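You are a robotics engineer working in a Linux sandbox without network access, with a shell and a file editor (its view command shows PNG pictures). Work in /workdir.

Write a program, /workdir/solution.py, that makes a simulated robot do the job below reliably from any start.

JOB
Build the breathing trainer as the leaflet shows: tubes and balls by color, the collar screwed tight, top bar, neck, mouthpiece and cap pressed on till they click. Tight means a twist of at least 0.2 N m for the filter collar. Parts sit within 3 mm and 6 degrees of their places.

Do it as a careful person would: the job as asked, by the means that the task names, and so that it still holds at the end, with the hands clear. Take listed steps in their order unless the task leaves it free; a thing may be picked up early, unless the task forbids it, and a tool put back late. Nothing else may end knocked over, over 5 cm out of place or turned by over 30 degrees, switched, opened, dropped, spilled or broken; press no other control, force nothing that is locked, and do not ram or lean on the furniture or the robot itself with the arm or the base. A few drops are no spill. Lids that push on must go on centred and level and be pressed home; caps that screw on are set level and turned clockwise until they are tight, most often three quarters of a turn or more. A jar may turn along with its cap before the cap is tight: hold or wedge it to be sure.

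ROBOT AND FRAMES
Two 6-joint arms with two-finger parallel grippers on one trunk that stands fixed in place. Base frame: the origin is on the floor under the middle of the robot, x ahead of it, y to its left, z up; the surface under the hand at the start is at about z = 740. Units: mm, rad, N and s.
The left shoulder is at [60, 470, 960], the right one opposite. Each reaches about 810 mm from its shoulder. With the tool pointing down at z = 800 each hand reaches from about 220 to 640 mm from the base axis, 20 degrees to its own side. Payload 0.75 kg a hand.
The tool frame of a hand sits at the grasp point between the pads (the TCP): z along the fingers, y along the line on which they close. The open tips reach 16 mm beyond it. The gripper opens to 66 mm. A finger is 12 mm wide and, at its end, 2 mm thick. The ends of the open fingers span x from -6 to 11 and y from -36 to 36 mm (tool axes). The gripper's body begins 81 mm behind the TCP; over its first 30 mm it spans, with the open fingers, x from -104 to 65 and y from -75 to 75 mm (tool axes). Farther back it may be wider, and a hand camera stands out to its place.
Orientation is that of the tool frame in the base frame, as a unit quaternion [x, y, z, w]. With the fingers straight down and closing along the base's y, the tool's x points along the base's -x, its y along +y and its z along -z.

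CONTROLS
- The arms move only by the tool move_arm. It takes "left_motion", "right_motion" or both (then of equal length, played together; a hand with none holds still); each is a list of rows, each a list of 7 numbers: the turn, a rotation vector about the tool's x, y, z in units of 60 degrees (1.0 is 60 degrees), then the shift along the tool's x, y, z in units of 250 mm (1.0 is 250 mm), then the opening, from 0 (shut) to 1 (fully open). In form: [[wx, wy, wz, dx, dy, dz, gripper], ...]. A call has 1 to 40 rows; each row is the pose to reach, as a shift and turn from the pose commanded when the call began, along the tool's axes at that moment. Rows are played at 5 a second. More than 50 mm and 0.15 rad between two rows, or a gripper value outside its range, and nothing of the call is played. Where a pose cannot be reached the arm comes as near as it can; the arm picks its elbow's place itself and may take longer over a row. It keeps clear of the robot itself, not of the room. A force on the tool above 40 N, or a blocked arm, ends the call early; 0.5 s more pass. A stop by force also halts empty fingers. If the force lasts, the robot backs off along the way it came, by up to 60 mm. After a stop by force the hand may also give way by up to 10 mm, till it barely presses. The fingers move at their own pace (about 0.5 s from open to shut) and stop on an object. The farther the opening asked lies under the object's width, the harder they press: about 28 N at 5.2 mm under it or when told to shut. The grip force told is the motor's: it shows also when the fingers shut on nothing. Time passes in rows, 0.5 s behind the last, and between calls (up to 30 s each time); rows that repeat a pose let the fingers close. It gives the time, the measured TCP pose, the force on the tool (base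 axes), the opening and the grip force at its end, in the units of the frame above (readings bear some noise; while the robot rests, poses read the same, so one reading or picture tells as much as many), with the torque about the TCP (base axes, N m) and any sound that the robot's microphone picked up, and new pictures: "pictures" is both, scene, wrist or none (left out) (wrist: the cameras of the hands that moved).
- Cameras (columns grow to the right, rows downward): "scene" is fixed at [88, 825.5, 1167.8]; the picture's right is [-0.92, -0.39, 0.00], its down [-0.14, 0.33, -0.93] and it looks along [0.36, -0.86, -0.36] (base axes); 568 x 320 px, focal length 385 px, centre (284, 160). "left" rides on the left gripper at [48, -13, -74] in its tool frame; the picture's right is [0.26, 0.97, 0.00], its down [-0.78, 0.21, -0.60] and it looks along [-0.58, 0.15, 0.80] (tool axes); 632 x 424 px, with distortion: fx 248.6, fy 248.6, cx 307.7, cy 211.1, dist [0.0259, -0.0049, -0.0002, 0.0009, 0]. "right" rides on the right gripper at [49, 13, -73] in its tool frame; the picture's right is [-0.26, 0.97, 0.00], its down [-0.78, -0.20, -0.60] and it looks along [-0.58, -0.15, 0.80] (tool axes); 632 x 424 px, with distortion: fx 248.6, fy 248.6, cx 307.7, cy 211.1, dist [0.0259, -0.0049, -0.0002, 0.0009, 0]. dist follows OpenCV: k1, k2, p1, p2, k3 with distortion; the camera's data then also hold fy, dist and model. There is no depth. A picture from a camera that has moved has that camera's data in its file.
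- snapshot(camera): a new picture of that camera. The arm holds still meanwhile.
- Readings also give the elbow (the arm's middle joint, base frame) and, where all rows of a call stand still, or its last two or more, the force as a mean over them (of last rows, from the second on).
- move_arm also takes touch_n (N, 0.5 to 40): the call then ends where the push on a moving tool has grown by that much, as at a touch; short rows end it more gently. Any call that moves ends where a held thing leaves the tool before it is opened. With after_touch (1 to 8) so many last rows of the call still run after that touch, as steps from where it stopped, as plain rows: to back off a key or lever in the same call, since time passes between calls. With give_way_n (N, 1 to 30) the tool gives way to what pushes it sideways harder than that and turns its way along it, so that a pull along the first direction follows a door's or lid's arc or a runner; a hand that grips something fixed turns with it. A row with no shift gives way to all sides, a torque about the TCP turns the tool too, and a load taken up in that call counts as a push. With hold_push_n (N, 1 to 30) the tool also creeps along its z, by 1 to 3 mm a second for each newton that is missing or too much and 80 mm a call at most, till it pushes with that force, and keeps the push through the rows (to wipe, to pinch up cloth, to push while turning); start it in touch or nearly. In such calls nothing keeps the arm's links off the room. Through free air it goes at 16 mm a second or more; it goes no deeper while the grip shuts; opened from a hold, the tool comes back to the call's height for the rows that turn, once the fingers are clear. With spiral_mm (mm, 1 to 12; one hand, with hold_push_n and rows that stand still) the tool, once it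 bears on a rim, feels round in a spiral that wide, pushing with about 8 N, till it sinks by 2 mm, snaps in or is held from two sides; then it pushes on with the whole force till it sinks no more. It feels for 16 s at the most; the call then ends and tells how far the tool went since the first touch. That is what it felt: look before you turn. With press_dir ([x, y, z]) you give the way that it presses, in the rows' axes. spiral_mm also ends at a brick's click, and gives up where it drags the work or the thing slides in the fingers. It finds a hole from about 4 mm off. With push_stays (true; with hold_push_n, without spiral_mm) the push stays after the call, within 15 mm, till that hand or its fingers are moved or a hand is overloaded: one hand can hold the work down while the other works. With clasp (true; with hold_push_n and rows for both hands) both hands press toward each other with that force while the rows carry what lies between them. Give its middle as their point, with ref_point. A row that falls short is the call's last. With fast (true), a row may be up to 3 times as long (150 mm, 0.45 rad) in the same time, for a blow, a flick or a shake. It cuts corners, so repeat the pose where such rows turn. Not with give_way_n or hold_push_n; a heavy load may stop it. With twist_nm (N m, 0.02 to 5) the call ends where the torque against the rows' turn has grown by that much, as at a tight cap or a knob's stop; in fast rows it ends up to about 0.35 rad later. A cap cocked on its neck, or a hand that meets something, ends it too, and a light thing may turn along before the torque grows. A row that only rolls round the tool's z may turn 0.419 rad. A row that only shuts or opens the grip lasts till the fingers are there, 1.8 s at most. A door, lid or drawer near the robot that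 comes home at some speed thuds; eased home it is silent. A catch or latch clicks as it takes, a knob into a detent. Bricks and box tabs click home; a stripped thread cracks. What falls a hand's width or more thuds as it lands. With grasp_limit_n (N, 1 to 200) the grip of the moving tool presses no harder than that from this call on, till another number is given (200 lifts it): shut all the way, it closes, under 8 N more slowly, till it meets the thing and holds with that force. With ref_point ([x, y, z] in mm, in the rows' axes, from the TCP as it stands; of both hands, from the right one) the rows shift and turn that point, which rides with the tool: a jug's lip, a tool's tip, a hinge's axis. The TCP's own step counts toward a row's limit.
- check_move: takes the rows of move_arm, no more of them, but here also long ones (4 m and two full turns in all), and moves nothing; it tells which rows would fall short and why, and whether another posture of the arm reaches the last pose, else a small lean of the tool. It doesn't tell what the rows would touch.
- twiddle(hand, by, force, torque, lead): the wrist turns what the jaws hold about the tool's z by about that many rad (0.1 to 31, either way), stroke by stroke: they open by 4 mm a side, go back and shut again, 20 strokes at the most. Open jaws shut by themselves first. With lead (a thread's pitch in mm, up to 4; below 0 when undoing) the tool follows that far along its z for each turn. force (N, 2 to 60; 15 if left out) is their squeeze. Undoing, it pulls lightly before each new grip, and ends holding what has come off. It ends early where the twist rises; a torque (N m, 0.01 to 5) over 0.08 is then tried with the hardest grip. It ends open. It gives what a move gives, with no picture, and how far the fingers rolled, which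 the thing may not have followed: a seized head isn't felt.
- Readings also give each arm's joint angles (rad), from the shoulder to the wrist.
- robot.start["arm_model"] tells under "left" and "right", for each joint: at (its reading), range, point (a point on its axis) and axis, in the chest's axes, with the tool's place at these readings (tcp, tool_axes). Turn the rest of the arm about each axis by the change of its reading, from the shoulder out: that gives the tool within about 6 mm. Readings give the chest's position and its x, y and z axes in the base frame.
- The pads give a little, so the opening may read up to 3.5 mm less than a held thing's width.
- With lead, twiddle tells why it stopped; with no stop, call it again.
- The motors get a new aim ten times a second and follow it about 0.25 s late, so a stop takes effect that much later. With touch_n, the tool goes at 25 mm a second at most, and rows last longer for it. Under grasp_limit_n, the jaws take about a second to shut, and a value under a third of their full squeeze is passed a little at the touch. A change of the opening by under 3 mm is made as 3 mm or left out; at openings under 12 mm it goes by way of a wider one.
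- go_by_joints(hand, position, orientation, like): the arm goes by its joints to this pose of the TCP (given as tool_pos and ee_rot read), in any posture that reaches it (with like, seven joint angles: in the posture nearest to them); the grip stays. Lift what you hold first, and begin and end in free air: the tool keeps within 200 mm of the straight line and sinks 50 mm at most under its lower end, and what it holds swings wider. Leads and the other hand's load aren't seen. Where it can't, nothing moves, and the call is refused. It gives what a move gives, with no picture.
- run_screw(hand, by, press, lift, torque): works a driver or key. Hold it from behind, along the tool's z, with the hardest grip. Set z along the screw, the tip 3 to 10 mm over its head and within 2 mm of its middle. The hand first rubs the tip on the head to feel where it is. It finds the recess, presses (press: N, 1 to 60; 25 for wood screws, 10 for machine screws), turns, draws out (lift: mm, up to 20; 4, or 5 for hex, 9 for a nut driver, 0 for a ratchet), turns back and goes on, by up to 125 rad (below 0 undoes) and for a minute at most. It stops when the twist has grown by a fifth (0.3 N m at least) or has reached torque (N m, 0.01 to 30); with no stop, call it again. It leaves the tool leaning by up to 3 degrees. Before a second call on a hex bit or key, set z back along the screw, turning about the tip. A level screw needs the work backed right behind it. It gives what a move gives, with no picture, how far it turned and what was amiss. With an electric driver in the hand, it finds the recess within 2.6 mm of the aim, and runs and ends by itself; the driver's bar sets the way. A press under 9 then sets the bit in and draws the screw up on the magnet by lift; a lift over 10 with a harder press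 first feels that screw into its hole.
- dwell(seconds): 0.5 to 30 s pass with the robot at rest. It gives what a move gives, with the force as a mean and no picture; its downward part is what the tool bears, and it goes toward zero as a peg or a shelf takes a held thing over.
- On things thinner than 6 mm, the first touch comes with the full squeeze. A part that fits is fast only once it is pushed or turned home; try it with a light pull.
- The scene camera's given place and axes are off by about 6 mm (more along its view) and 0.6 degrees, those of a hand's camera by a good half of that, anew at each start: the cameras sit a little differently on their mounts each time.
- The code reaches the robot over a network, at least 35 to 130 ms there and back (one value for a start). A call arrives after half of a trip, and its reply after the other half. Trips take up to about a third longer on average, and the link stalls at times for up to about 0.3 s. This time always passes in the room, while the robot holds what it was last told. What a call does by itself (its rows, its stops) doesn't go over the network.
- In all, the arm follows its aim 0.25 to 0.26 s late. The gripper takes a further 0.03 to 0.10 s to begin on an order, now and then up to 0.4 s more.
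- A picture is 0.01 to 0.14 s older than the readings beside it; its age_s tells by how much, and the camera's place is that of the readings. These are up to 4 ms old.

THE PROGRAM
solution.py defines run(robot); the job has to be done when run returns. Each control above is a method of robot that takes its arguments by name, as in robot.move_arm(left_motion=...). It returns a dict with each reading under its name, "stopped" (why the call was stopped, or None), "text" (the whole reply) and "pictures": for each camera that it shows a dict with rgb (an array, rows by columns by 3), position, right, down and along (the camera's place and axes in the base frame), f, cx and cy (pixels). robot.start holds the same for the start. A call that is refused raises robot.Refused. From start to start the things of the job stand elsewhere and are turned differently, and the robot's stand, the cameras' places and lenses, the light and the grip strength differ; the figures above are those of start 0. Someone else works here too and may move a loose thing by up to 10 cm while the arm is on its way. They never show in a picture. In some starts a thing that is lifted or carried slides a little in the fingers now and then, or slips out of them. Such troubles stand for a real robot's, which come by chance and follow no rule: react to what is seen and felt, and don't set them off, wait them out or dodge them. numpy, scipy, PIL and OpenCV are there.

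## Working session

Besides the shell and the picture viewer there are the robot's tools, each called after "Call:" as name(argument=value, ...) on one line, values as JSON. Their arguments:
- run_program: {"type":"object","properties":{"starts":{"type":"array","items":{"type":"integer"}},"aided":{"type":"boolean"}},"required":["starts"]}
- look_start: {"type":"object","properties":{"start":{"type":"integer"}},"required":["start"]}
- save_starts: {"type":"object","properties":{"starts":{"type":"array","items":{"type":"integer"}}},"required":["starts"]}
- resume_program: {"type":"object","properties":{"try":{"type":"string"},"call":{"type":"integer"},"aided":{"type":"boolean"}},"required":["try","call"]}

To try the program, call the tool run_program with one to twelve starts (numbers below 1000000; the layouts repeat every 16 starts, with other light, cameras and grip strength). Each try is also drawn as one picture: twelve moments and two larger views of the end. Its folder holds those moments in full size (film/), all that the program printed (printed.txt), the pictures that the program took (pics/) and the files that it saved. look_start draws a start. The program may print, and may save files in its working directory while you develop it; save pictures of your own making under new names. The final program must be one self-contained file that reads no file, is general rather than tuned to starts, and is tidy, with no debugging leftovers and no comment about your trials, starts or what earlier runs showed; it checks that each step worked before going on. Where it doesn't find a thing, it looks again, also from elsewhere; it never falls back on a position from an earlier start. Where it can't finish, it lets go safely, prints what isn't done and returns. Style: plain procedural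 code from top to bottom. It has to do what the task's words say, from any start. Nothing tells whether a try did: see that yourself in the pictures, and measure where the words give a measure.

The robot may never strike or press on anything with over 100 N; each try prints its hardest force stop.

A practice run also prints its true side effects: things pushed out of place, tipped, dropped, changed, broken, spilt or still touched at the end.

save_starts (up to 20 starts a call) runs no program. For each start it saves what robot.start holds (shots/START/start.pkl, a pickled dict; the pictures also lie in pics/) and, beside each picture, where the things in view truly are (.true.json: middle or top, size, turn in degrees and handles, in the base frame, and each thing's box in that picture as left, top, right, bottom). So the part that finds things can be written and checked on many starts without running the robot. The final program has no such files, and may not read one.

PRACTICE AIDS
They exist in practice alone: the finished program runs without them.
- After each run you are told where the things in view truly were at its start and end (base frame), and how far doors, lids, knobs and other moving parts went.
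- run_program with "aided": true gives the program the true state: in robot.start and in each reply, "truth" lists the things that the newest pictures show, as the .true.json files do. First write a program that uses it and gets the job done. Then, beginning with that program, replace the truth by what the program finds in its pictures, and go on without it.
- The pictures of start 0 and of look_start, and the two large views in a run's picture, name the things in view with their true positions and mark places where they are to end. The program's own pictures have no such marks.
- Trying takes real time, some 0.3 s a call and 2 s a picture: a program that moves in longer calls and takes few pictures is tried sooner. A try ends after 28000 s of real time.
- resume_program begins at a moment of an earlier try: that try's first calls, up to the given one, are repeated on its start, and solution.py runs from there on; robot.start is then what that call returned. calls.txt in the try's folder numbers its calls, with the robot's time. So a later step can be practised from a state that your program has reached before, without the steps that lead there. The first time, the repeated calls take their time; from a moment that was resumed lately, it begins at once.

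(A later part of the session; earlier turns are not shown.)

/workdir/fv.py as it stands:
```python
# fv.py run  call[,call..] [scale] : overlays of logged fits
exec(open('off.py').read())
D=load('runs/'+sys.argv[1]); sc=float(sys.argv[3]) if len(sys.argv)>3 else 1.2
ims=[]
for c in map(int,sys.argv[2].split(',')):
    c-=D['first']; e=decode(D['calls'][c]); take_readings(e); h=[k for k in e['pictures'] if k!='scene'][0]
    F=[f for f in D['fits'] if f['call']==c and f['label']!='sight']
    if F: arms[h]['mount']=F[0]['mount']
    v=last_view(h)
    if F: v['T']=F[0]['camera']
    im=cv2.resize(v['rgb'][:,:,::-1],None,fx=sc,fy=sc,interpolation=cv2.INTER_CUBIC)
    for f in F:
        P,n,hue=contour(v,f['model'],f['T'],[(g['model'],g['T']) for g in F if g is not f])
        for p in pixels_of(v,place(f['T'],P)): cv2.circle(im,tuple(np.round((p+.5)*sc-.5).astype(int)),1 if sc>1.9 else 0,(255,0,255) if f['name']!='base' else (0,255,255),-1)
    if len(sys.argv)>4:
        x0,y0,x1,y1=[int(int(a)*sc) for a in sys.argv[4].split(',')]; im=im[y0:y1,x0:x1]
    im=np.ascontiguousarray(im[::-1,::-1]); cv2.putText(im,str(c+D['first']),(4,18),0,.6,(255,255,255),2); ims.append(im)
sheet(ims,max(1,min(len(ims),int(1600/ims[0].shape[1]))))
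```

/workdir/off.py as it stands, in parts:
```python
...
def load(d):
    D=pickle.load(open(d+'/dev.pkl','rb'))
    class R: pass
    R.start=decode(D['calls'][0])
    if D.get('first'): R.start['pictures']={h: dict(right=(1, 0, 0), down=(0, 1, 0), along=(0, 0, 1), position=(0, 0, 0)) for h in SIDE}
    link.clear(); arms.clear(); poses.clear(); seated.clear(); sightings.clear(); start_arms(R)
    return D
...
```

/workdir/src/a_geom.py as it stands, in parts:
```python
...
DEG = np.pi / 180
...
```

View /workdir/runs/018_start20/film.png

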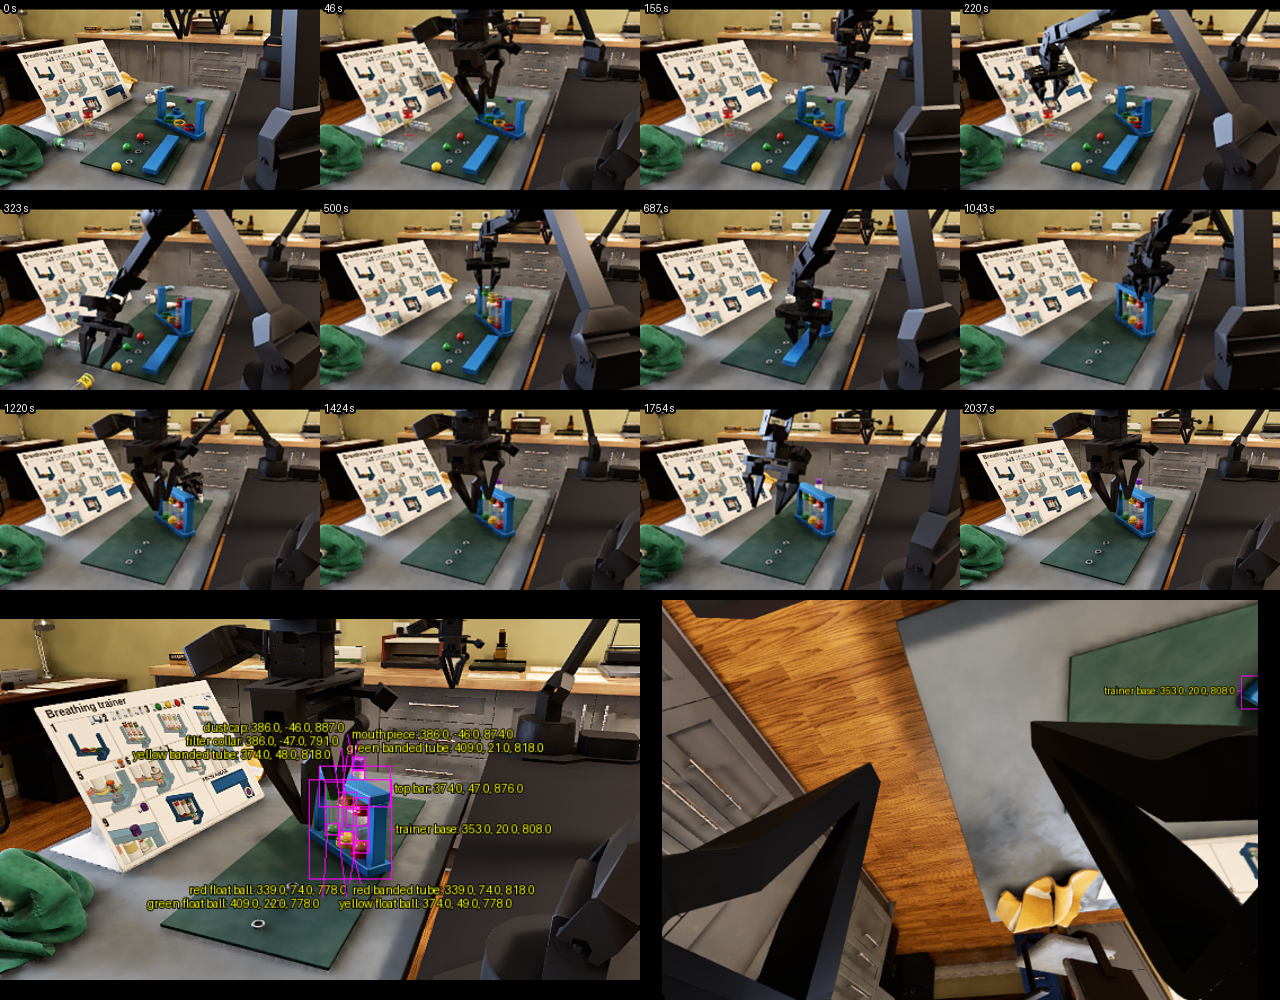

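```bash
cd /workdir && awk '/strokes/,/collar ends/' runs/018_start20/log.txt | cut -c1-200; echo; awk '/strokes/,/collar ends/' runs/018_start16/log.txt | cut -c1-200 | tail -50
```

```text
[424]   strokes -107.0 101.0
[424]   steady [inf 5.6 3.9 4.  7.  inf inf 7.  5.9 6.3 8.7 inf] [-20.5  15.3  31.   37.7  20.5   5.9 -18.1   5.   16.3  21.8   8.9  -6.7]
[430]    turn 20 [0.6 0.1 0.2 0.2 0.2 0.3] 0.02 -0.12 16.4 twist 0.1
[431]    turn 40 [ 1.5 -1.3  0.3  0.   0.1  0. ] 0.02 -0.1 16.4 twist 0.06
[432]    turn 59 [ 1.5 -2.2  0.5  0.2  0.3  0.3] 0.01 -0.09 16.4 twist 0.15
[433]    turn 80 [ 0.9 -3.8 -0.1 -0.2  0.3 -0.3] -0.05 -0.06 16.4 twist 0.02
[434]    turn 100 [ 1.4 -3.8  0.5 -0.1  0.3  0.1] 0.04 -0.02 16.4 twist 0.11
[435]    turn 101 [ 1.4 -3.8  0.5 -0.1  0.3  0.2] 0.04 0.02 16.4 twist 0.12
[439]   fit collar collar score 0.89 68 err [-3.2 -3.   0.6] tilt 0 1
[439]   truth [[388.0, -46.0, 798.0], 135.0, [779.0, 818.0]] -36.0
[444]    turn 20 [-0.4 -0.6 -0.4 -0.1  0.1  0.4] -0.01 -0.15 16.4 twist 0.07
[445]    turn 40 [-0.5 -0.6 -0.2 -0.1  0.1  0.4] 0.0 -0.04 16.4 twist 0.07
[446]    turn 59 [-0.6 -0.6 -0.  -0.2  0.1  0.2] 0.06 0.03 16.4 twist 0.04
[447]    turn 80 [-0.7 -0.7 -0.4 -0.3  0.2  0.3] 0.05 -0.02 16.4 twist 0.06
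[448]    turn 100 [-1.9  0.2 -0.2 -0.2  0.4  0.4] 0.08 0.02 16.4 twist 0.06
[449]    turn 119 [-2.1  0.1 -0.6 -0.2  0.4  0.5] 0.03 0.04 16.4 twist 0.09
[450]    turn 140 [-1.6  0.3 -0.4 -0.1  0.3  0.3] 0.02 0.11 16.4 twist 0.05
[451]    turn 160 [-2.3  1.2  0.3  0.1  0.2  0.4] 0.04 0.16 16.4 twist 0.05
[452]    turn 180 [-2.3  1.1 -0.  -0.1  0.3  0.7] 0.01 -0.03 16.4 twist 0.1
[453]    turn 200 [-2.1  1.5  0.1  0.   0.2  0.3] 0.01 -0.05 16.4 twist 0.04
[454]    turn 208 [-1.7  1.3  0.2 -0.   0.1  0.5] -0.01 -0.05 16.4 twist 0.05
[458]   fit collar collar score 0.9 71 err [-3.8 -2.6  0.7] tilt 0 0
[458]   truth [[387.0, -46.0, 796.0], -73.0, [776.0, 815.0]] -36.0
[461]    turn 20 [-0.3 -0.2 -0.9 -0.1  0.2  0.8] 0.07 -0.19 16.4 twist 0.16
[462]    turn 40 [-1.1  0.3 -0.7 -0.2  0.2  1. ] 0.06 -0.17 16.4 twist 0.17
[463]    turn 59 [-1.3  0.  -1.1 -0.2  0.3  0.9] 0.03 -0.11 16.4 twist 0.15
[464]    turn 80 [-1.4  0.  -0.9 -0.1  0.3  0.7] 0.04 -0.1 16.4 twist 0.13
[465]    turn 100 [-1.4  0.  -0.8 -0.1  0.4  0.7] 0.06 -0.16 16.4 twist 0.14
[466]    turn 119 [-1.   0.2 -0.6  0.   0.3  0.5] 0.01 -0.06 16.4 twist 0.1
[467]    turn 140 [-1.3 -0.1 -0.4 -0.   0.3  0.4] 0.01 -0.16 16.4 twist 0.08
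[468]    turn 160 [-1.3  0.  -0.2 -0.1  0.5  0.5] 0.0 -0.17 16.4 twist 0.12
[469]    turn 180 [-1.3  0.1 -0.   0.1  0.3  0.4] 0.0 -0.1 16.4 twist 0.1
[470]    turn 200 [-1.  -0.6 -0.9  0.   0.4  0.2] -0.03 -0.2 16.4 twist 0.08
[471]    turn 208 [-0.7 -0.8 -0.9 -0.   0.3  0.2] 0.04 -0.15 16.4 twist 0.08
[475]   fit collar collar score 0.87 73 err [-3.7 -2.2  0.2] tilt 0 0
[475]   truth [[386.0, -47.0, 794.0], 82.0, [775.0, 813.0]] -37.0
[479]    turn 20 [-0.2 -0.3  0.2 -0.1  0.   0.2] -0.02 -0.09 16.4 twist 0.03
[480]    turn 40 [-0.6 -0.3  0.3 -0.1  0.1  0.6] 0.08 -0.14 16.4 twist 0.1
[481]    turn 59 [-0.3 -0.8  0.5 -0.1  0.2  0.5] 0.07 -0.13 16.4 twist 0.12
[482]    turn 80 [-0.1 -0.7  0.7 -0.1  0.2  0.3] 0.03 -0.08 16.4 twist 0.08
[483]    turn 100 [-0.4 -0.6  0.9 -0.1  0.3  0.3] 0.04 -0.08 16.4 twist 0.08
[484]    turn 119 [-0.3  0.   1.1 -0.1  0.3  0.1] -0.01 -0.01 16.4 twist 0.04
[485]    turn 140 [-1.4  0.5  0.7 -0.1  0.4  0.3] 0.02 0.01 16.4 twist 0.06
[486]    turn 160 [-1.4  0.8  0.8  0.   0.4  0.2] 0.06 0.02 16.4 twist 0.05
[487]    turn 180 [-1.1  0.9  1.   0.   0.4  0.6] 0.03 -0.13 16.4 twist 0.13
[488]    turn 200 [-0.7  1.4  1.2  0.2  0.3  0.4] 0.02 -0.09 16.4 twist 0.1
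[489]    turn 208 [-0.9  1.1  0.1  0.2  0.3  0.5] 0.05 0.04 16.4 twist 0.12
[493]   fit collar collar score 0.89 76 err [-4.2 -3.1  0.5] tilt 0 0
[493]   truth [[387.0, -46.0, 792.0], -125.0, [773.0, 811.0]] -36.0
[500]    turn 20 [ 0.2  0.2  0.7  0.  -0.1  0.2] 0.05 -0.16 16.4 twist 0.03
[501]    turn 40 [-0.2 -0.1  0.3 -0.  -0.1  0.4] 0.03 -0.02 16.4 twist 0.06
[502]    turn 59 [-0.7 -0.4 -0.  -0.1 -0.   0.5] 0.03 -0.02 16.4 twist 0.08
[503]    turn 80 [-1.1 -0.6 -0.4 -0.1  0.   0.6] 0.06 -0.03 16.4 twist 0.08
[504]    turn 100 [-1.4 -0.4 -0.2 -0.2  0.1  0.4] 0.05 -0.11 16.4 twist 0.05
[505]    turn 119 [-1.6 -0.2 -0.1 -0.2  0.1  0.3] 0.08 -0.1 16.4 twist 0.03
[506]    turn 140 [-1.5  0.1  0.1 -0.2 -0.   6. ] 0.86 -0.37 16.4 twist 1.05
[507]   collar ends True [-4.  -0.8  3.9]

[537]   look for red ball right False 0.0 False [293.0, 65.0, 778.0]
[537] TROUBLE the red ball is not in sight
[545]   fit sight base score 0.6 328 err [-2.8  3.   0.6] tilt 0 0
[545]   fit sight base score 0.52 417 err [-3.1  2.9 -0.9] tilt 0 0
[545]   fit sight base score 0.53 387 err [-2.1  3.5  0.1] tilt 0 0
[552]   fit sight base score 0.49 131 err [ 2.6 -2.3 -7.3] tilt 2 0
[552]   fit sight base score 0.7 338 err [-3.2  3.   0.1] tilt 0 0
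[552]   fit sight base score 0.72 134 err [-2.3  2.3  0.3] tilt 0 0
[552]   on seat top bar [58. 34. 51. 58. 57. 64.] [98, 76, 98, 106, 100, 110]
[552]   on seat green tube [50. 49. 65.  0. 55.  0.] [22, 71, 65, 0, 42, 0]
[552]   on seat yellow tube [42. 57. 55.  0. 51.  0.] [18, 71, 70, 0, 45, 0]
[552]   on seat red tube [71. 64. 54.  0. 65.  0.] [16, 39, 61, 0, 49, 0]
[552]   on seat red ball [22.  0.  0.  0.  0.  0.] [11, 0, 0, 0, 0, 0]
[552] CHECK ['red ball'] 4 real 2269 sim 1227.8
[558]   look for red ball left True 0.0 False [293.0, 65.0, 778.0]
[572]   look for red ball left False 0.0 False [293.0, 65.0, 778.0]
[587]   look for red ball right False 0.0 False [293.0, 65.0, 778.0]
[587] TROUBLE the red ball is not in sight
[595]   fit sight base score 0.61 329 err [-2.8  2.9  0.5] tilt 0 0
[595]   fit sight base score 0.52 402 err [-2.9  3.6 -0.5] tilt 0 0
[595]   fit sight base score 0.54 389 err [-2.4  3.1  0.1] tilt 0 0
[602]   fit sight base score 0.58 107 err [-0.4 -2.8 -8.7] tilt 0 0
[602]   fit sight base score 0.68 339 err [-2.5  3.   0.2] tilt 0 0
[602]   fit sight base score 0.75 128 err [-2.9  2.8  0.7] tilt 1 0
[602]   on seat top bar [57. 35. 52. 55. 59. 68.] [96, 77, 97, 125, 99, 106]
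[602]   on seat green tube [53. 55. 62.  0. 55.  0.] [20, 69, 64, 0, 40, 0]
[602]   on seat yellow tube [48. 59. 63.  0. 50.  0.] [16, 73, 65, 0, 46, 0]
[602]   on seat red tube [76. 66. 52.  0. 66.  0.] [18, 35, 58, 0, 52, 0]
[602]   on seat red ball [21.  0.  0.  0.  0.  0.] [11, 0, 0, 0, 0, 0]
[602] CHECK ['red ball'] 4 real 2439 sim 1346.7
[608]   look for red ball left True 0.0 False [293.0, 65.0, 778.0]
[622]   look for red ball left False 0.0 False [293.0, 65.0, 778.0]
[637]   look for red ball right False 0.0 False [293.0, 65.0, 778.0]
[637] TROUBLE the red ball is not in sight
[645]   fit sight base score 0.61 329 err [-2.1  2.9 -0.2] tilt 0 0
[645]   fit sight base score 0.51 403 err [-2.8  3.6 -0. ] tilt 0 0
[645]   fit sight base score 0.54 388 err [-2.4  3.8 -0.4] tilt 0 0
[652]   fit sight base score 0.57 110 err [ 2.7  0.  -8.7] tilt 2 0
[652]   fit sight base score 0.69 337 err [-2.4  2.8  0.1] tilt 0 0
[652]   fit sight base score 0.75 128 err [-3.4  3.2  0.1] tilt 0 0
[652]   on seat top bar [60. 37. 50. 56. 59. 62.] [96, 79, 96, 104, 100, 112]
[652]   on seat green tube [54. 50. 65.  0. 53.  0.] [25, 73, 65, 0, 40, 0]
[652]   on seat yellow tube [48. 61. 57.  0. 50.  0.] [19, 73, 69, 0, 49, 0]
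[652]   on seat red tube [71. 67. 50.  0. 63.  0.] [22, 35, 60, 0, 52, 0]
[652]   on seat red ball [13.  0.  0.  0.  0.  0.] [11, 0, 0, 0, 0, 0]
[652] CHECK ['red ball'] 4 real 2606 sim 1465.7
[658]   look for red ball left True 0.0 False [293.0, 65.0, 778.0]
[672]   look for red ball left False 0.0 False [293.0, 65.0, 778.0]
[687]   look for red ball right False 0.0 False [293.0, 65.0, 778.0]
[687] TROUBLE the red ball is not in sight
```

```bash
cd /workdir && grep -v "turn \|slid\|moved\|  truth\|fit sight" runs/018_start16/log.txt | cut -c1-200 | awk '/MOVE top bar/,/look for/' | head -120
```

```text
[278] MOVE top bar left 0.72 True [337.   44.9 864.1]
[281]   fit inspect top bar score 0.77 146 err [-5.6  5.3 -3.5] tilt 3 0
[285]   fit at grip top bar score 0.75 193 err [-5.3  5.3 -2.5] tilt 1 0
[288]   grip 36.9 32.8
[291]   fit assembly base score 0.67 227 err [-2.1  1.9  0.3] tilt 0 0
[293]   fit held top bar score 0.5 171 err [-5.9  2.9 -3.7] tilt 3 2
[293]   fit assembly base score 0.93 31 err [-2.6  2.5  0.1] tilt 0 0
[295]   fit held top bar score 0.57 170 err [-4.6  3.  -4.7] tilt 0 2
[295]   fit assembly base score 0.93 36 err [-2.2  2.6  0.2] tilt 0 0
[300]   lowered [-0.2  0.3 -0.3] [-0.2, 0.0, -1.0]
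[301]   tried [-1.1  1.8 -0.9] [-0.6, 1.9, -2.1]
[302]   press 10 [-1.1  1.4 -1.7  0.1  0.4  0.2] [0.9, 0.1, 5.8] 36.9
[303]   press 15 [-1.8  1.8 -3.4  0.2  0.6  0.2] [1.0, -1.2, 9.7] 36.9
[304]   press 20 [-1.6  1.5 -3.4  0.1  0.5  0.2] [2.2, -1.8, 17.3] 36.9
[305]   press 25 [-0.7  1.7 -3.5  0.1  0.6  0.3] [1.9, -2.2, 21.6] 36.9
[306]    ! None ['heard: snap']
[306]   press 30 [-0.9  1.3 -4.5  0.1  0.7  0.2] [3.2, -3.4, 25.4] 36.9
[307]   unloaded [-1.7  1.7 -4.   0.4  0.7  0.2] [-3.1, 3.8, -3.7]
[310]   fit assembly base score 0.61 114 err [-1.9  1.3 -2.1] tilt 0 0
[310]   fit seated top bar score 0.64 125 err [-2.3  0.6 -5.1] tilt 2 0
[310]      off seat [-0.1 -0.1 -2.5 -0.5  2.8 -0.2] [[340.0, 45.0, 876.0], [864.0, 887.0], 0]
[310] CHECK ['top bar'] 7 real 1343 sim 731.6
[310] MOVE filter right 3.24 True [361.8 -46.2 768.9]
[313]   fit inspect filter score 0.56 63 err [-3.1  0.8  0.1] tilt 0 0
[316]   fit at grip filter score 0.89 81 err [-4.7 -0.3 -0.2] tilt 0 0
[318]   grip 21.7 33.2
[321]   fit held filter score 0.65 46 err [-2.3  0.3 -0.5] tilt 6 0
[321]   fit assembly base score 0.68 169 err [-3.1  2.  -0.6] tilt 0 0
[323]   fit held filter score 0.67 42 err [-3.2  0.6 -0.4] tilt 0 6
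[323]   fit assembly base score 0.63 187 err [-3.5  2.5 -0. ] tilt 0 0
[328]   lowered [ 2.  -1.7  1.1] [0.4, -0.6, 0.5]
[331]   fit assembly base score 0.58 226 err [-2.8  2.2  0.1] tilt 0 0
[331]   fit seated filter score 0.94 47 err [-2.6  2.6  3.3] tilt 0 0
[331]      off seat [-0.7  1.   3.1 -0.3  0.2  0. ] [[363.0, -47.0, 779.0], [766.0, 792.0], 0]
[331]   on seat filter [85.] [50]
[331] CHECK ['filter'] 8 real 1399 sim 770.8
[331] MOVE collar right 0.02 True [360.4 -45.7 779.2]
[333]   fit inspect collar score 0.45 77 err [-1.8  2.   0.7] tilt 0 0
[336]   fit at grip collar score 0.83 81 err [-2.6  1.5  2.2] tilt 0 0
[340]   grip 16.4 33.3
[343]   fit held collar score 0.92 69 err [-3.4  0.9  1.7] tilt 0 0
[343]   fit assembly base score 0.47 307 err [-2.2  2.6  0.1] tilt 0 0
[345]   fit held collar score 0.92 68 err [-3.4  1.7  1.7] tilt 0 1
[345]   fit assembly base score 0.49 271 err [-2.4  2.7 -0.4] tilt 0 0
[351]   lowered [ 0.7 -1.   1.7] [-3.7, -4.3, 2.1]
[351]   strokes -109.0 103.0
[351]   steady [inf 5.2 3.4 2.8 5.1 7.8 inf 6.5 5.4 4.9 6.8 inf] [-19.5  18.7  34.8  41.3  24.5  10.4 -17.5   9.6  20.5  25.9  13.4  -6.7]
[368]   fit collar collar score 0.94 75 err [-1.8  2.6  2.5] tilt 0 0
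[387]   fit collar collar score 0.93 75 err [-1.7  2.8  1.6] tilt 0 0
[408]   fit collar collar score 0.94 78 err [-2.2  1.9  1.4] tilt 0 0
[429]   fit collar collar score 0.87 95 err [-0.4  1.3  1.7] tilt 0 1
[432]    ! stopped in row 3 (right hand): the arm was blocked; the commanded pose is now the measured one ['stopped in row 3 (right hand): the arm was blocked; the commanded pose is now the measured o
[432] TROUBLE the right arm was stopped: stopped in row 3 (right hand): the arm was blocked; the commanded pose is now the measured one
[439]   route lack -0.99
[452]   on seat top bar [62. 29. 49. 50. 60. 67.] [89, 69, 89, 127, 99, 105]
[452]   on seat green ball [8. 0. 0. 0. 0. 0.] [13, 0, 0, 0, 0, 0]
[452]   on seat yellow ball [5. 0. 0. 0. 0. 0.] [12, 0, 0, 0, 0, 0]
[452]   on seat red ball [23.  0.  0.  0.  0.  0.] [11, 0, 0, 0, 0, 0]
[452]   on seat green tube [33. 56. 56.  0. 42.  0.] [10, 72, 67, 0, 47, 0]
[452]   on seat yellow tube [42. 54. 62.  0. 44.  0.] [9, 75, 63, 0, 56, 0]
[452]   on seat red tube [66. 58. 47.  0. 63.  0.] [21, 26, 47, 0, 52, 0]
[452]   on seat red ball [23.  0.  0.  0.  0.  0.] [11, 0, 0, 0, 0, 0]
[452] CHECK ['collar'] 5 real 1931 sim 994.9
[458]   look for red ball left True 0.0 False [293.0, 65.0, 778.0]
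```

```bash
cd /workdir && sed -n '/^\[351\]   strokes/,/^\[439\]/p' runs/018_start16/log.txt | cut -c1-170 | tail -42; sed -n '430,436p' runs/018_start16/calls.txt | cut -c1-300; grep -l "turn 1" runs/*/log.txt
```

```text
[373]    turn 40 [ 0.3 -0.2 -0.2 -0.  -0.   0.9] 0.09 -0.05 16.2 twist 0.17
[374]    turn 59 [ 0.6 -0.1 -0.   0.  -0.   0.9] 0.08 -0.11 16.2 twist 0.17
[375]    turn 80 [-0.2  0.2  0.1 -0.  -0.   1. ] 0.1 -0.13 16.2 twist 0.18
[376]    turn 100 [-0.2  0.3  0.3  0.  -0.   1. ] 0.07 -0.18 16.2 twist 0.18
[377]    turn 119 [ 0.   0.2  0.5  0.  -0.1  0.7] 0.08 -0.13 16.2 twist 0.12
[378]    turn 140 [-0.9  0.4 -0.4 -0.  -0.   1. ] 0.09 -0.1 16.2 twist 0.15
[379]    turn 160 [-1.   0.5  0.3 -0.   0.   1.2] 0.07 -0.16 16.2 twist 0.19
[380]    turn 180 [-0.2  0.2 -0.2 -0.1  0.1  0.7] 0.03 -0.05 16.2 twist 0.12
[381]    turn 200 [-0.8 -0.1 -0.6 -0.1  0.2  0.6] 0.02 -0.04 16.2 twist 0.12
[382]    turn 212 [-0.8 -0.1 -0.5 -0.1  0.2  0.6] 0.03 -0.09 16.2 twist 0.12
[387]   fit collar collar score 0.93 75 err [-1.7  2.8  1.6] tilt 0 0
[387]   truth [[364.0, -45.0, 795.0], 54.0, [775.0, 814.0]] -29.0
[393]    turn 20 [-0.2  0.3  0.2  0.   0.1  0.8] 0.07 -0.16 16.5 twist 0.15
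[394]    turn 40 [-0.6  0.1 -0.2 -0.1  0.2  0.6] 0.03 -0.06 16.5 twist 0.12
[395]    turn 59 [-0.6  0.1  0.5 -0.1  0.2  0.8] 0.02 -0.05 16.5 twist 0.14
[396]    turn 80 [-0.7 -0.3 -0.2 -0.3  0.3  0.4] 0.02 -0.11 16.5 twist 0.07
[397]    turn 100 [-1.  -0.1 -0.  -0.3  0.3  0.6] 0.06 0.02 16.5 twist 0.1
[398]    turn 119 [-0.9 -0.2 -0.4 -0.3  0.4  0.5] 0.04 0.04 16.5 twist 0.09
[399]    turn 140 [-1.5  0.4 -0.5 -0.2  0.4  0.7] 0.0 -0.05 16.5 twist 0.13
[400]    turn 160 [-1.4  0.4 -0.9 -0.1  0.4  0.4] 0.02 -0.05 16.5 twist 0.09
[401]    turn 180 [-2.   1.  -0.7 -0.   0.5  0.7] 0.04 -0.07 16.5 twist 0.14
[402]    turn 200 [-1.7  1.  -0.6  0.1  0.4  0.6] 0.03 -0.13 16.5 twist 0.14
[403]    turn 212 [-2.6  1.5 -0.5  0.2  0.4  0.5] 0.0 -0.17 16.5 twist 0.11
[408]   fit collar collar score 0.94 78 err [-2.2  1.9  1.4] tilt 0 0
[408]   truth [[363.0, -45.0, 793.0], -158.0, [773.0, 812.0]] -30.0
[413]    turn 20 [ 0.1 -0.1  0.2  0.1  0.   0.9] 0.09 0.04 16.2 twist 0.18
[414]    turn 40 [-0.4 -0.8 -0.2  0.   0.1  0.9] 0.07 0.01 16.1 twist 0.19
[415]    turn 59 [-0.3 -1.1 -0.  -0.   0.1  0.6] 0.04 -0.11 16.1 twist 0.12
[416]    turn 80 [-0.5 -1.2  0.1  0.   0.1  0.7] 0.05 -0.13 16.1 twist 0.15
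[417]    turn 100 [-1.7 -0.8  0.3  0.1  0.1  0.7] 0.06 -0.15 16.1 twist 0.13
[418]    turn 119 [-1.9 -0.7  0.5  0.1  0.1  1. ] 0.09 -0.14 16.1 twist 0.17
[419]    turn 140 [-2.4 -1.  -0.4 -0.1  0.2  0.6] 0.08 -0.11 16.1 twist 0.1
[420]    turn 160 [-2.9 -0.7  0.1 -0.1  0.2  0.9] 0.06 -0.1 16.1 twist 0.16
[421]    turn 180 [-3.   0.1  0.3  0.1  0.2  0.7] -0.01 -0.13 16.1 twist 0.1
[422]    turn 200 [-2.7  0.6  0.4  0.2  0.1  2. ] 0.23 -0.19 16.1 twist 0.35
[423]    turn 206 [-2.1  0.3  0.5  0.  -0.1  2.2] 0.28 -0.19 16.1 twist 0.36
[424]    turn 212 [-2.1  0.4  0.5  0.  -0.1  1.6] 0.19 -0.14 16.1 twist 0.25
[429]   fit collar collar score 0.87 95 err [-0.4  1.3  1.7] tilt 0 1
[429]   truth [[357.0, -48.0, 792.0], -11.0, [772.0, 812.0]] -31.0
[432]    ! stopped in row 3 (right hand): the arm was blocked; the commanded pose is now the measured one ['stopped in row 3 (right hand): the arm was blocked; the comman
[432] TROUBLE the right arm was stopped: stopped in row 3 (right hand): the arm was blocked; the commanded pose is now the measured one
[439]   route lack -0.99
430 938.8 s move_arm
431 940.0 s move_arm
432 941.1 s move_arm
433 942.3 s move_arm
434 943.5 s move_arm
435 945.1 s move_arm
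436 947.2 s move_arm
runs/013_start10/log.txt
runs/014_start13/log.txt
runs/016_start13/log.txt
runs/018_start16/log.txt
runs/018_start20/log.txt
```

```bash
cd /workdir && export OMP_NUM_THREADS=1 OPENBLAS_NUM_THREADS=1; cat > t21.py <<'E'
exec(open('off.py').read())
D=load('runs/'+sys.argv[1])
for c in range(int(sys.argv[2]),int(sys.argv[3])):
    e=D['calls'][c-D['first']]
    print(c,e['time_s'],'R',np.array(e['right_tool_pos']),np.array(e['right_force']),e['right_ft_torque'],e['right_opening'],np.array(e['right_joint angles'])[[0,1,3,4,5,6]]/DEG,'L',np.array(e['left_tool_pos']),np.array(e['left_force']),e['left_opening'])
E
python t21.py 018_start16 404 440 2>&1 | tail -40; python fv.py 018_start16 408,429 1.2 2>&1 | tail -3; awk '/strokes/,/collar ends/' runs/016_start13/log.txt | tail -22 | cut -c1-160
```

```text
404 894.0 R [361.7 -39.8 814.7] [-1.7 -2.7 -1.1] [0.16, -0.11, -0.02] 16.5 [55.9 43.3 71.  -2.6 64.9 96.9] L [271.7  76.7 887. ] [ 1.  -0.9  8. ] 36.9
405 895.6 R [360.9 -38.3 816.3] [-2.7 -3.  -0.4] [0.0, -0.03, 0.02] 25.5 [55.9 43.3 70.6 -2.3 65.3 96.7] L [271.7  76.7 886.9] [ 1.1 -1.   6.4] 36.9
406 903.9 R [363.4 -38.5 817.5] [1.7 2.5 0.3] [0.08, 0.03, -0.05] 25.5 [  55.8   43.3   70.4   -2.8   65.3 -114.7] L [271.7  76.5 886.8] [ 0.9 -0.3  7. ] 36.9
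407 904.7 R [363.4 -38.6 817.4] [ 1.6  1.3 -0.5] [0.06, 0.01, -0.02] 25.5 [  55.8   43.3   70.4   -2.8   65.3 -114.7] L [271.7  76.5 886.8] [ 1.2 -1.8  6.1] 36.9
408 905.5 R [363.3 -38.6 817.4] [1.  1.7 0.5] [0.07, -0.01, -0.03] 25.5 [  55.8   43.3   70.4   -2.8   65.3 -114.7] L [271.6  76.6 886.8] [ 0.9 -0.4  6.9] 36.9
409 906.8 R [363.5 -39.9 816.4] [3.1 4.3 0.8] [-0.11, 0.1, 0.0] 25.5 [  55.8   43.3   70.7   -2.8   65.2 -115.2] L [271.6  76.6 886.8] [ 1.  -0.9  7.3] 36.9
410 908.0 R [363.3 -40.3 815.8] [3.2 5.  0.1] [-0.13, 0.15, -0.03] 25.5 [  55.8   43.3   70.8   -2.8   65.  -115.2] L [271.6  76.6 886.8] [-0.8  0.   5.8] 36.9
411 909.2 R [362.8 -41.  814.1] [ 4.   5.9 -0.5] [-0.14, 0.12, -0.03] 25.5 [  55.8   43.2   71.2   -2.8   64.7 -115. ] L [271.6  76.6 886.8] [0.9 0.1 8.1] 36.9
412 910.8 R [362.6 -40.7 814. ] [3.4 6.7 0.9] [-0.26, 0.16, -0.01] 16.4 [  55.8   43.2   71.3   -2.8   64.6 -115. ] L [271.5  76.5 886.8] [ 0.8 -0.4  6.7] 36.9
413 912.0 R [362.6 -40.7 813.7] [3.9 6.8 5.3] [-0.2, 0.02, 0.09] 16.2 [ 55.8  43.2  71.3  -2.8  64.5 -95.9] L [271.5  76.5 886.8] [ 1.6 -2.8  7.1] 36.9
414 913.3 R [362.5 -41.  813.6] [-3.4 -4.3  0.8] [0.16, -0.18, 0.07] 16.1 [ 55.8  43.2  71.4  -2.8  64.5 -75.9] L [271.5  76.5 886.8] [0.  0.4 7.8] 36.9
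415 914.5 R [362.2 -41.  813.5] [-2.1 -4.2 -0.2] [0.33, -0.51, 0.04] 16.1 [ 55.8  43.2  71.4  -2.9  64.5 -55.5] L [271.5  76.5 886.8] [-0.2  0.2  7.8] 36.9
416 915.7 R [362.1 -41.1 813.3] [-1.5 -2.8 -0.3] [0.13, -0.47, 0.05] 16.1 [ 55.8  43.2  71.4  -2.9  64.5 -35.7] L [271.5  76.5 886.8] [ 0.5 -0.8  7. ] 36.9
417 916.9 R [361.9 -41.  813.2] [0.4 2.3 0.7] [-0.25, -0.32, 0.06] 16.1 [ 55.9  43.2  71.4  -2.9  64.6 -15.6] L [271.5  76.5 886.8] [ 0.9 -0.9  6.6] 36.9
418 918.4 R [361.7 -41.1 812.8] [-3.2 -4.4  0.2] [0.05, -0.36, 0.09] 16.1 [55.9 43.2 71.4 -2.9 64.6  4.2] L [271.4  76.5 886.8] [ 0.4 -0.2  7.3] 36.9
419 919.6 R [361.4 -41.1 812.6] [-2.  -2.9 -0.1] [-0.26, -0.07, 0.08] 16.1 [55.9 43.4 71.3 -2.9 64.8 24.5] L [271.3  76.4 886.8] [ 1.1 -0.5  6.5] 36.9
420 920.8 R [361.2 -41.  812.4] [-3.9 -3.9  0.5] [-0.1, -0.07, 0.06] 16.1 [55.9 43.4 71.2 -2.8 64.9 44.2] L [271.3  76.4 886.8] [ 1.8 -0.1  6.4] 36.9
421 922.0 R [361.2 -40.8 812.3] [0.1 1.3 2.2] [0.03, 0.14, -0.01] 16.1 [55.9 43.4 71.2 -2.7 64.8 64.4] L [271.3  76.4 886.8] [ 2.2 -1.9  6.6] 36.9
422 923.2 R [361.2 -40.6 812.5] [-2.5 -3.   1.5] [0.44, -0.45, 0.23] 16.1 [55.9 43.4 71.2 -2.7 64.7 83. ] L [271.4  76.5 886.8] [-0.4  0.6  8.4] 36.9
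423 924.0 R [361.2 -40.5 812.5] [-3.5 -2.6 -0.1] [0.34, -0.6, 0.28] 16.1 [55.9 43.4 71.2 -2.9 64.7 88.9] L [271.5  76.5 886.8] [-0.1  0.5  7.9] 36.9
424 925.0 R [361.3 -40.5 812.5] [-2.5 -2.2  2.1] [0.17, -0.44, 0.19] 16.1 [55.9 43.4 71.2 -2.9 64.7 95.5] L [271.5  76.5 886.9] [ 0.6 -0.5  7.9] 36.9
425 926.2 R [361.3 -40.4 812.5] [2.5 4.1 1.9] [0.0, -0.07, -0.05] 16.1 [56.  43.4 71.2 -2.9 64.6 95.8] L [271.5  76.5 886.8] [1.6 0.7 6.4] 36.9
426 927.6 R [361.7 -40.3 812.4] [2.5 4.8 0.7] [-0.04, 0.0, -0.02] 26.1 [55.9 43.4 71.3 -2.9 64.5 95.4] L [271.4  76.5 886.8] [ 0.5 -0.5  7.8] 36.9
427 935.8 R [402.4 -72.6 812.2] [11.7 -4.3  0. ] [0.66, 0.95, -1.15] 26.1 [  50.4   43.3   71.5   -3.5   64.3 -108.1] L [268.9  76.  887. ] [-2.3  2.3 12.3] 36.9
428 936.6 R [402.5 -72.6 812.4] [11.1 -5.1 -0.9] [0.61, 0.87, -1.07] 26.1 [  50.4   43.3   71.5   -3.5   64.3 -108.5] L [268.6  76.  887.1] [-3.   2.3 11. ] 36.9
429 937.5 R [402.6 -72.6 812.5] [11.7 -5.6 -2.3] [0.6, 0.83, -1.01] 26.1 [  50.4   43.3   71.5   -3.5   64.3 -108.7] L [268.4  75.8 887.3] [-3.   2.7 11.7] 36.9
430 938.8 R [398.7 -76.5 814.8] [11.8 -6.6 -1. ] [0.61, 0.73, -1.04] 26.1 [  50.5   41.9   73.6   -3.5   63.4 -109.2] L [265.9  75.  887.4] [-3.9  4.4 13.7] 36.9
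431 940.0 R [398.4 -76.  814.8] [16.6 -3.9  0. ] [0.42, 1.02, -1.14] 26.1 [  50.5   41.9   73.6   -3.3   63.4 -109.3] L [265.6  75.1 887.4] [-5.   4.8 14. ] 36.9
432 941.1 R [398.2 -76.8 815.2] [-3.2 -5.   1.1] [0.15, -0.03, -0.05] 26.1 [  50.4   41.8   73.8   -3.3   63.4 -109.2] L [265.8  75.4 887.5] [ 0.6 -1.3  0. ] 36.9
433 942.3 R [398.2 -76.9 815.3] [-3.3 -3.7  0.2] [0.16, -0.04, -0.01] 26.1 [  50.4   41.8   73.7   -3.3   63.5 -109.2] L [262.4  73.5 888.1] [ 1.1 -1.8 -6.1] 36.9
434 943.5 R [398.3 -76.8 815.4] [-3.6 -4.  -1.2] [0.14, -0.06, 0.01] 26.1 [  50.4   41.8   73.7   -3.3   63.5 -109.2] L [262.8  73.7 888.6] [ 2.1  0.  -6.5] 36.9
435 945.1 R [398.4 -76.7 815.5] [-3.2 -3.6  0.8] [0.12, -0.04, -0.02] 26.1 [  50.4   41.8   73.6   -3.3   63.6 -109.2] L [261.   72.9 889.7] [ 0.6  0.5 -4.8] 46.0
436 947.2 R [398.5 -76.5 815.6] [-2.3 -3.4  0.2] [0.1, -0.01, -0.02] 26.1 [  50.4   41.8   73.6   -3.3   63.6 -109.2] L [243.3  76.5 939.7] [-0.4 -1.5 -1.1] 45.9
437 948.5 R [398.1 -76.9 815.7] [-3.6 -3.4 -0.9] [0.14, -0.06, -0.04] 26.1 [  50.4   41.8   73.5   -3.3   63.8 -109.2] L [243.   77.6 939.6] [-1.4  2.3 -2.5] 45.9
438 956.7 R [398.6 -76.2 816.5] [-1.7 -3.9  0.3] [0.11, -0.03, -0.02] 26.1 [  50.4   41.9   73.4   -3.3   63.9 -109.2] L [ 289.2  408.6 1006.7] [ 5.1 -1.8  0.3] 45.9
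439 957.9 R [398.7 -76.2 816.6] [-1.7 -1.7 -0.3] [0.1, -0.01, 0.0] 26.1 [  50.4   41.9   73.3   -3.3   63.9 -109.2] L [ 287.2  409.5 1006.6] [ 0.2 -0.8  1. ] 45.9
[437]   fit held neck score 0.34 97 err [ 5.   2.9 -2. ] tilt 89 89
[437]      slid [-0.2  0.3  0.3 -0.  -0.  -0.2] 23.0
[441] CHECK via neck real 699 sim 804.9
[441] MOVE neck right 2.86 False [ 384.9 -247.5  746. ]
[443]   fit inspect neck score 0.29 69 err [ 0.8  5.3 -0.6] tilt 89 90
[449] TROUBLE the neck was not in its place
[449] Traceback (most recent call last):
  File "solution.py", line 1766, in run
    work_on(name)
    ~~~~~~~^^^^^^
  File "solution.py", line 1743, in work_on
    if name in seated or (place_base() if name == 'base' else move_part(name)):
                                                              ~~~~~~~~~^^^^^^
  File "solution.py", line 1727, in move_part
    move = pick(name, lambda: plan_part(name))
  File "solution.py", line 1452, in pick
    inspect(hand, name)
    ~~~~~~~^^^^^^^^^^^^
  File "solution.py", line 1380, in inspect
    raise Trouble('the %s was not in its place' % name)
<run_path>.Trouble: the neck was not in its place
```

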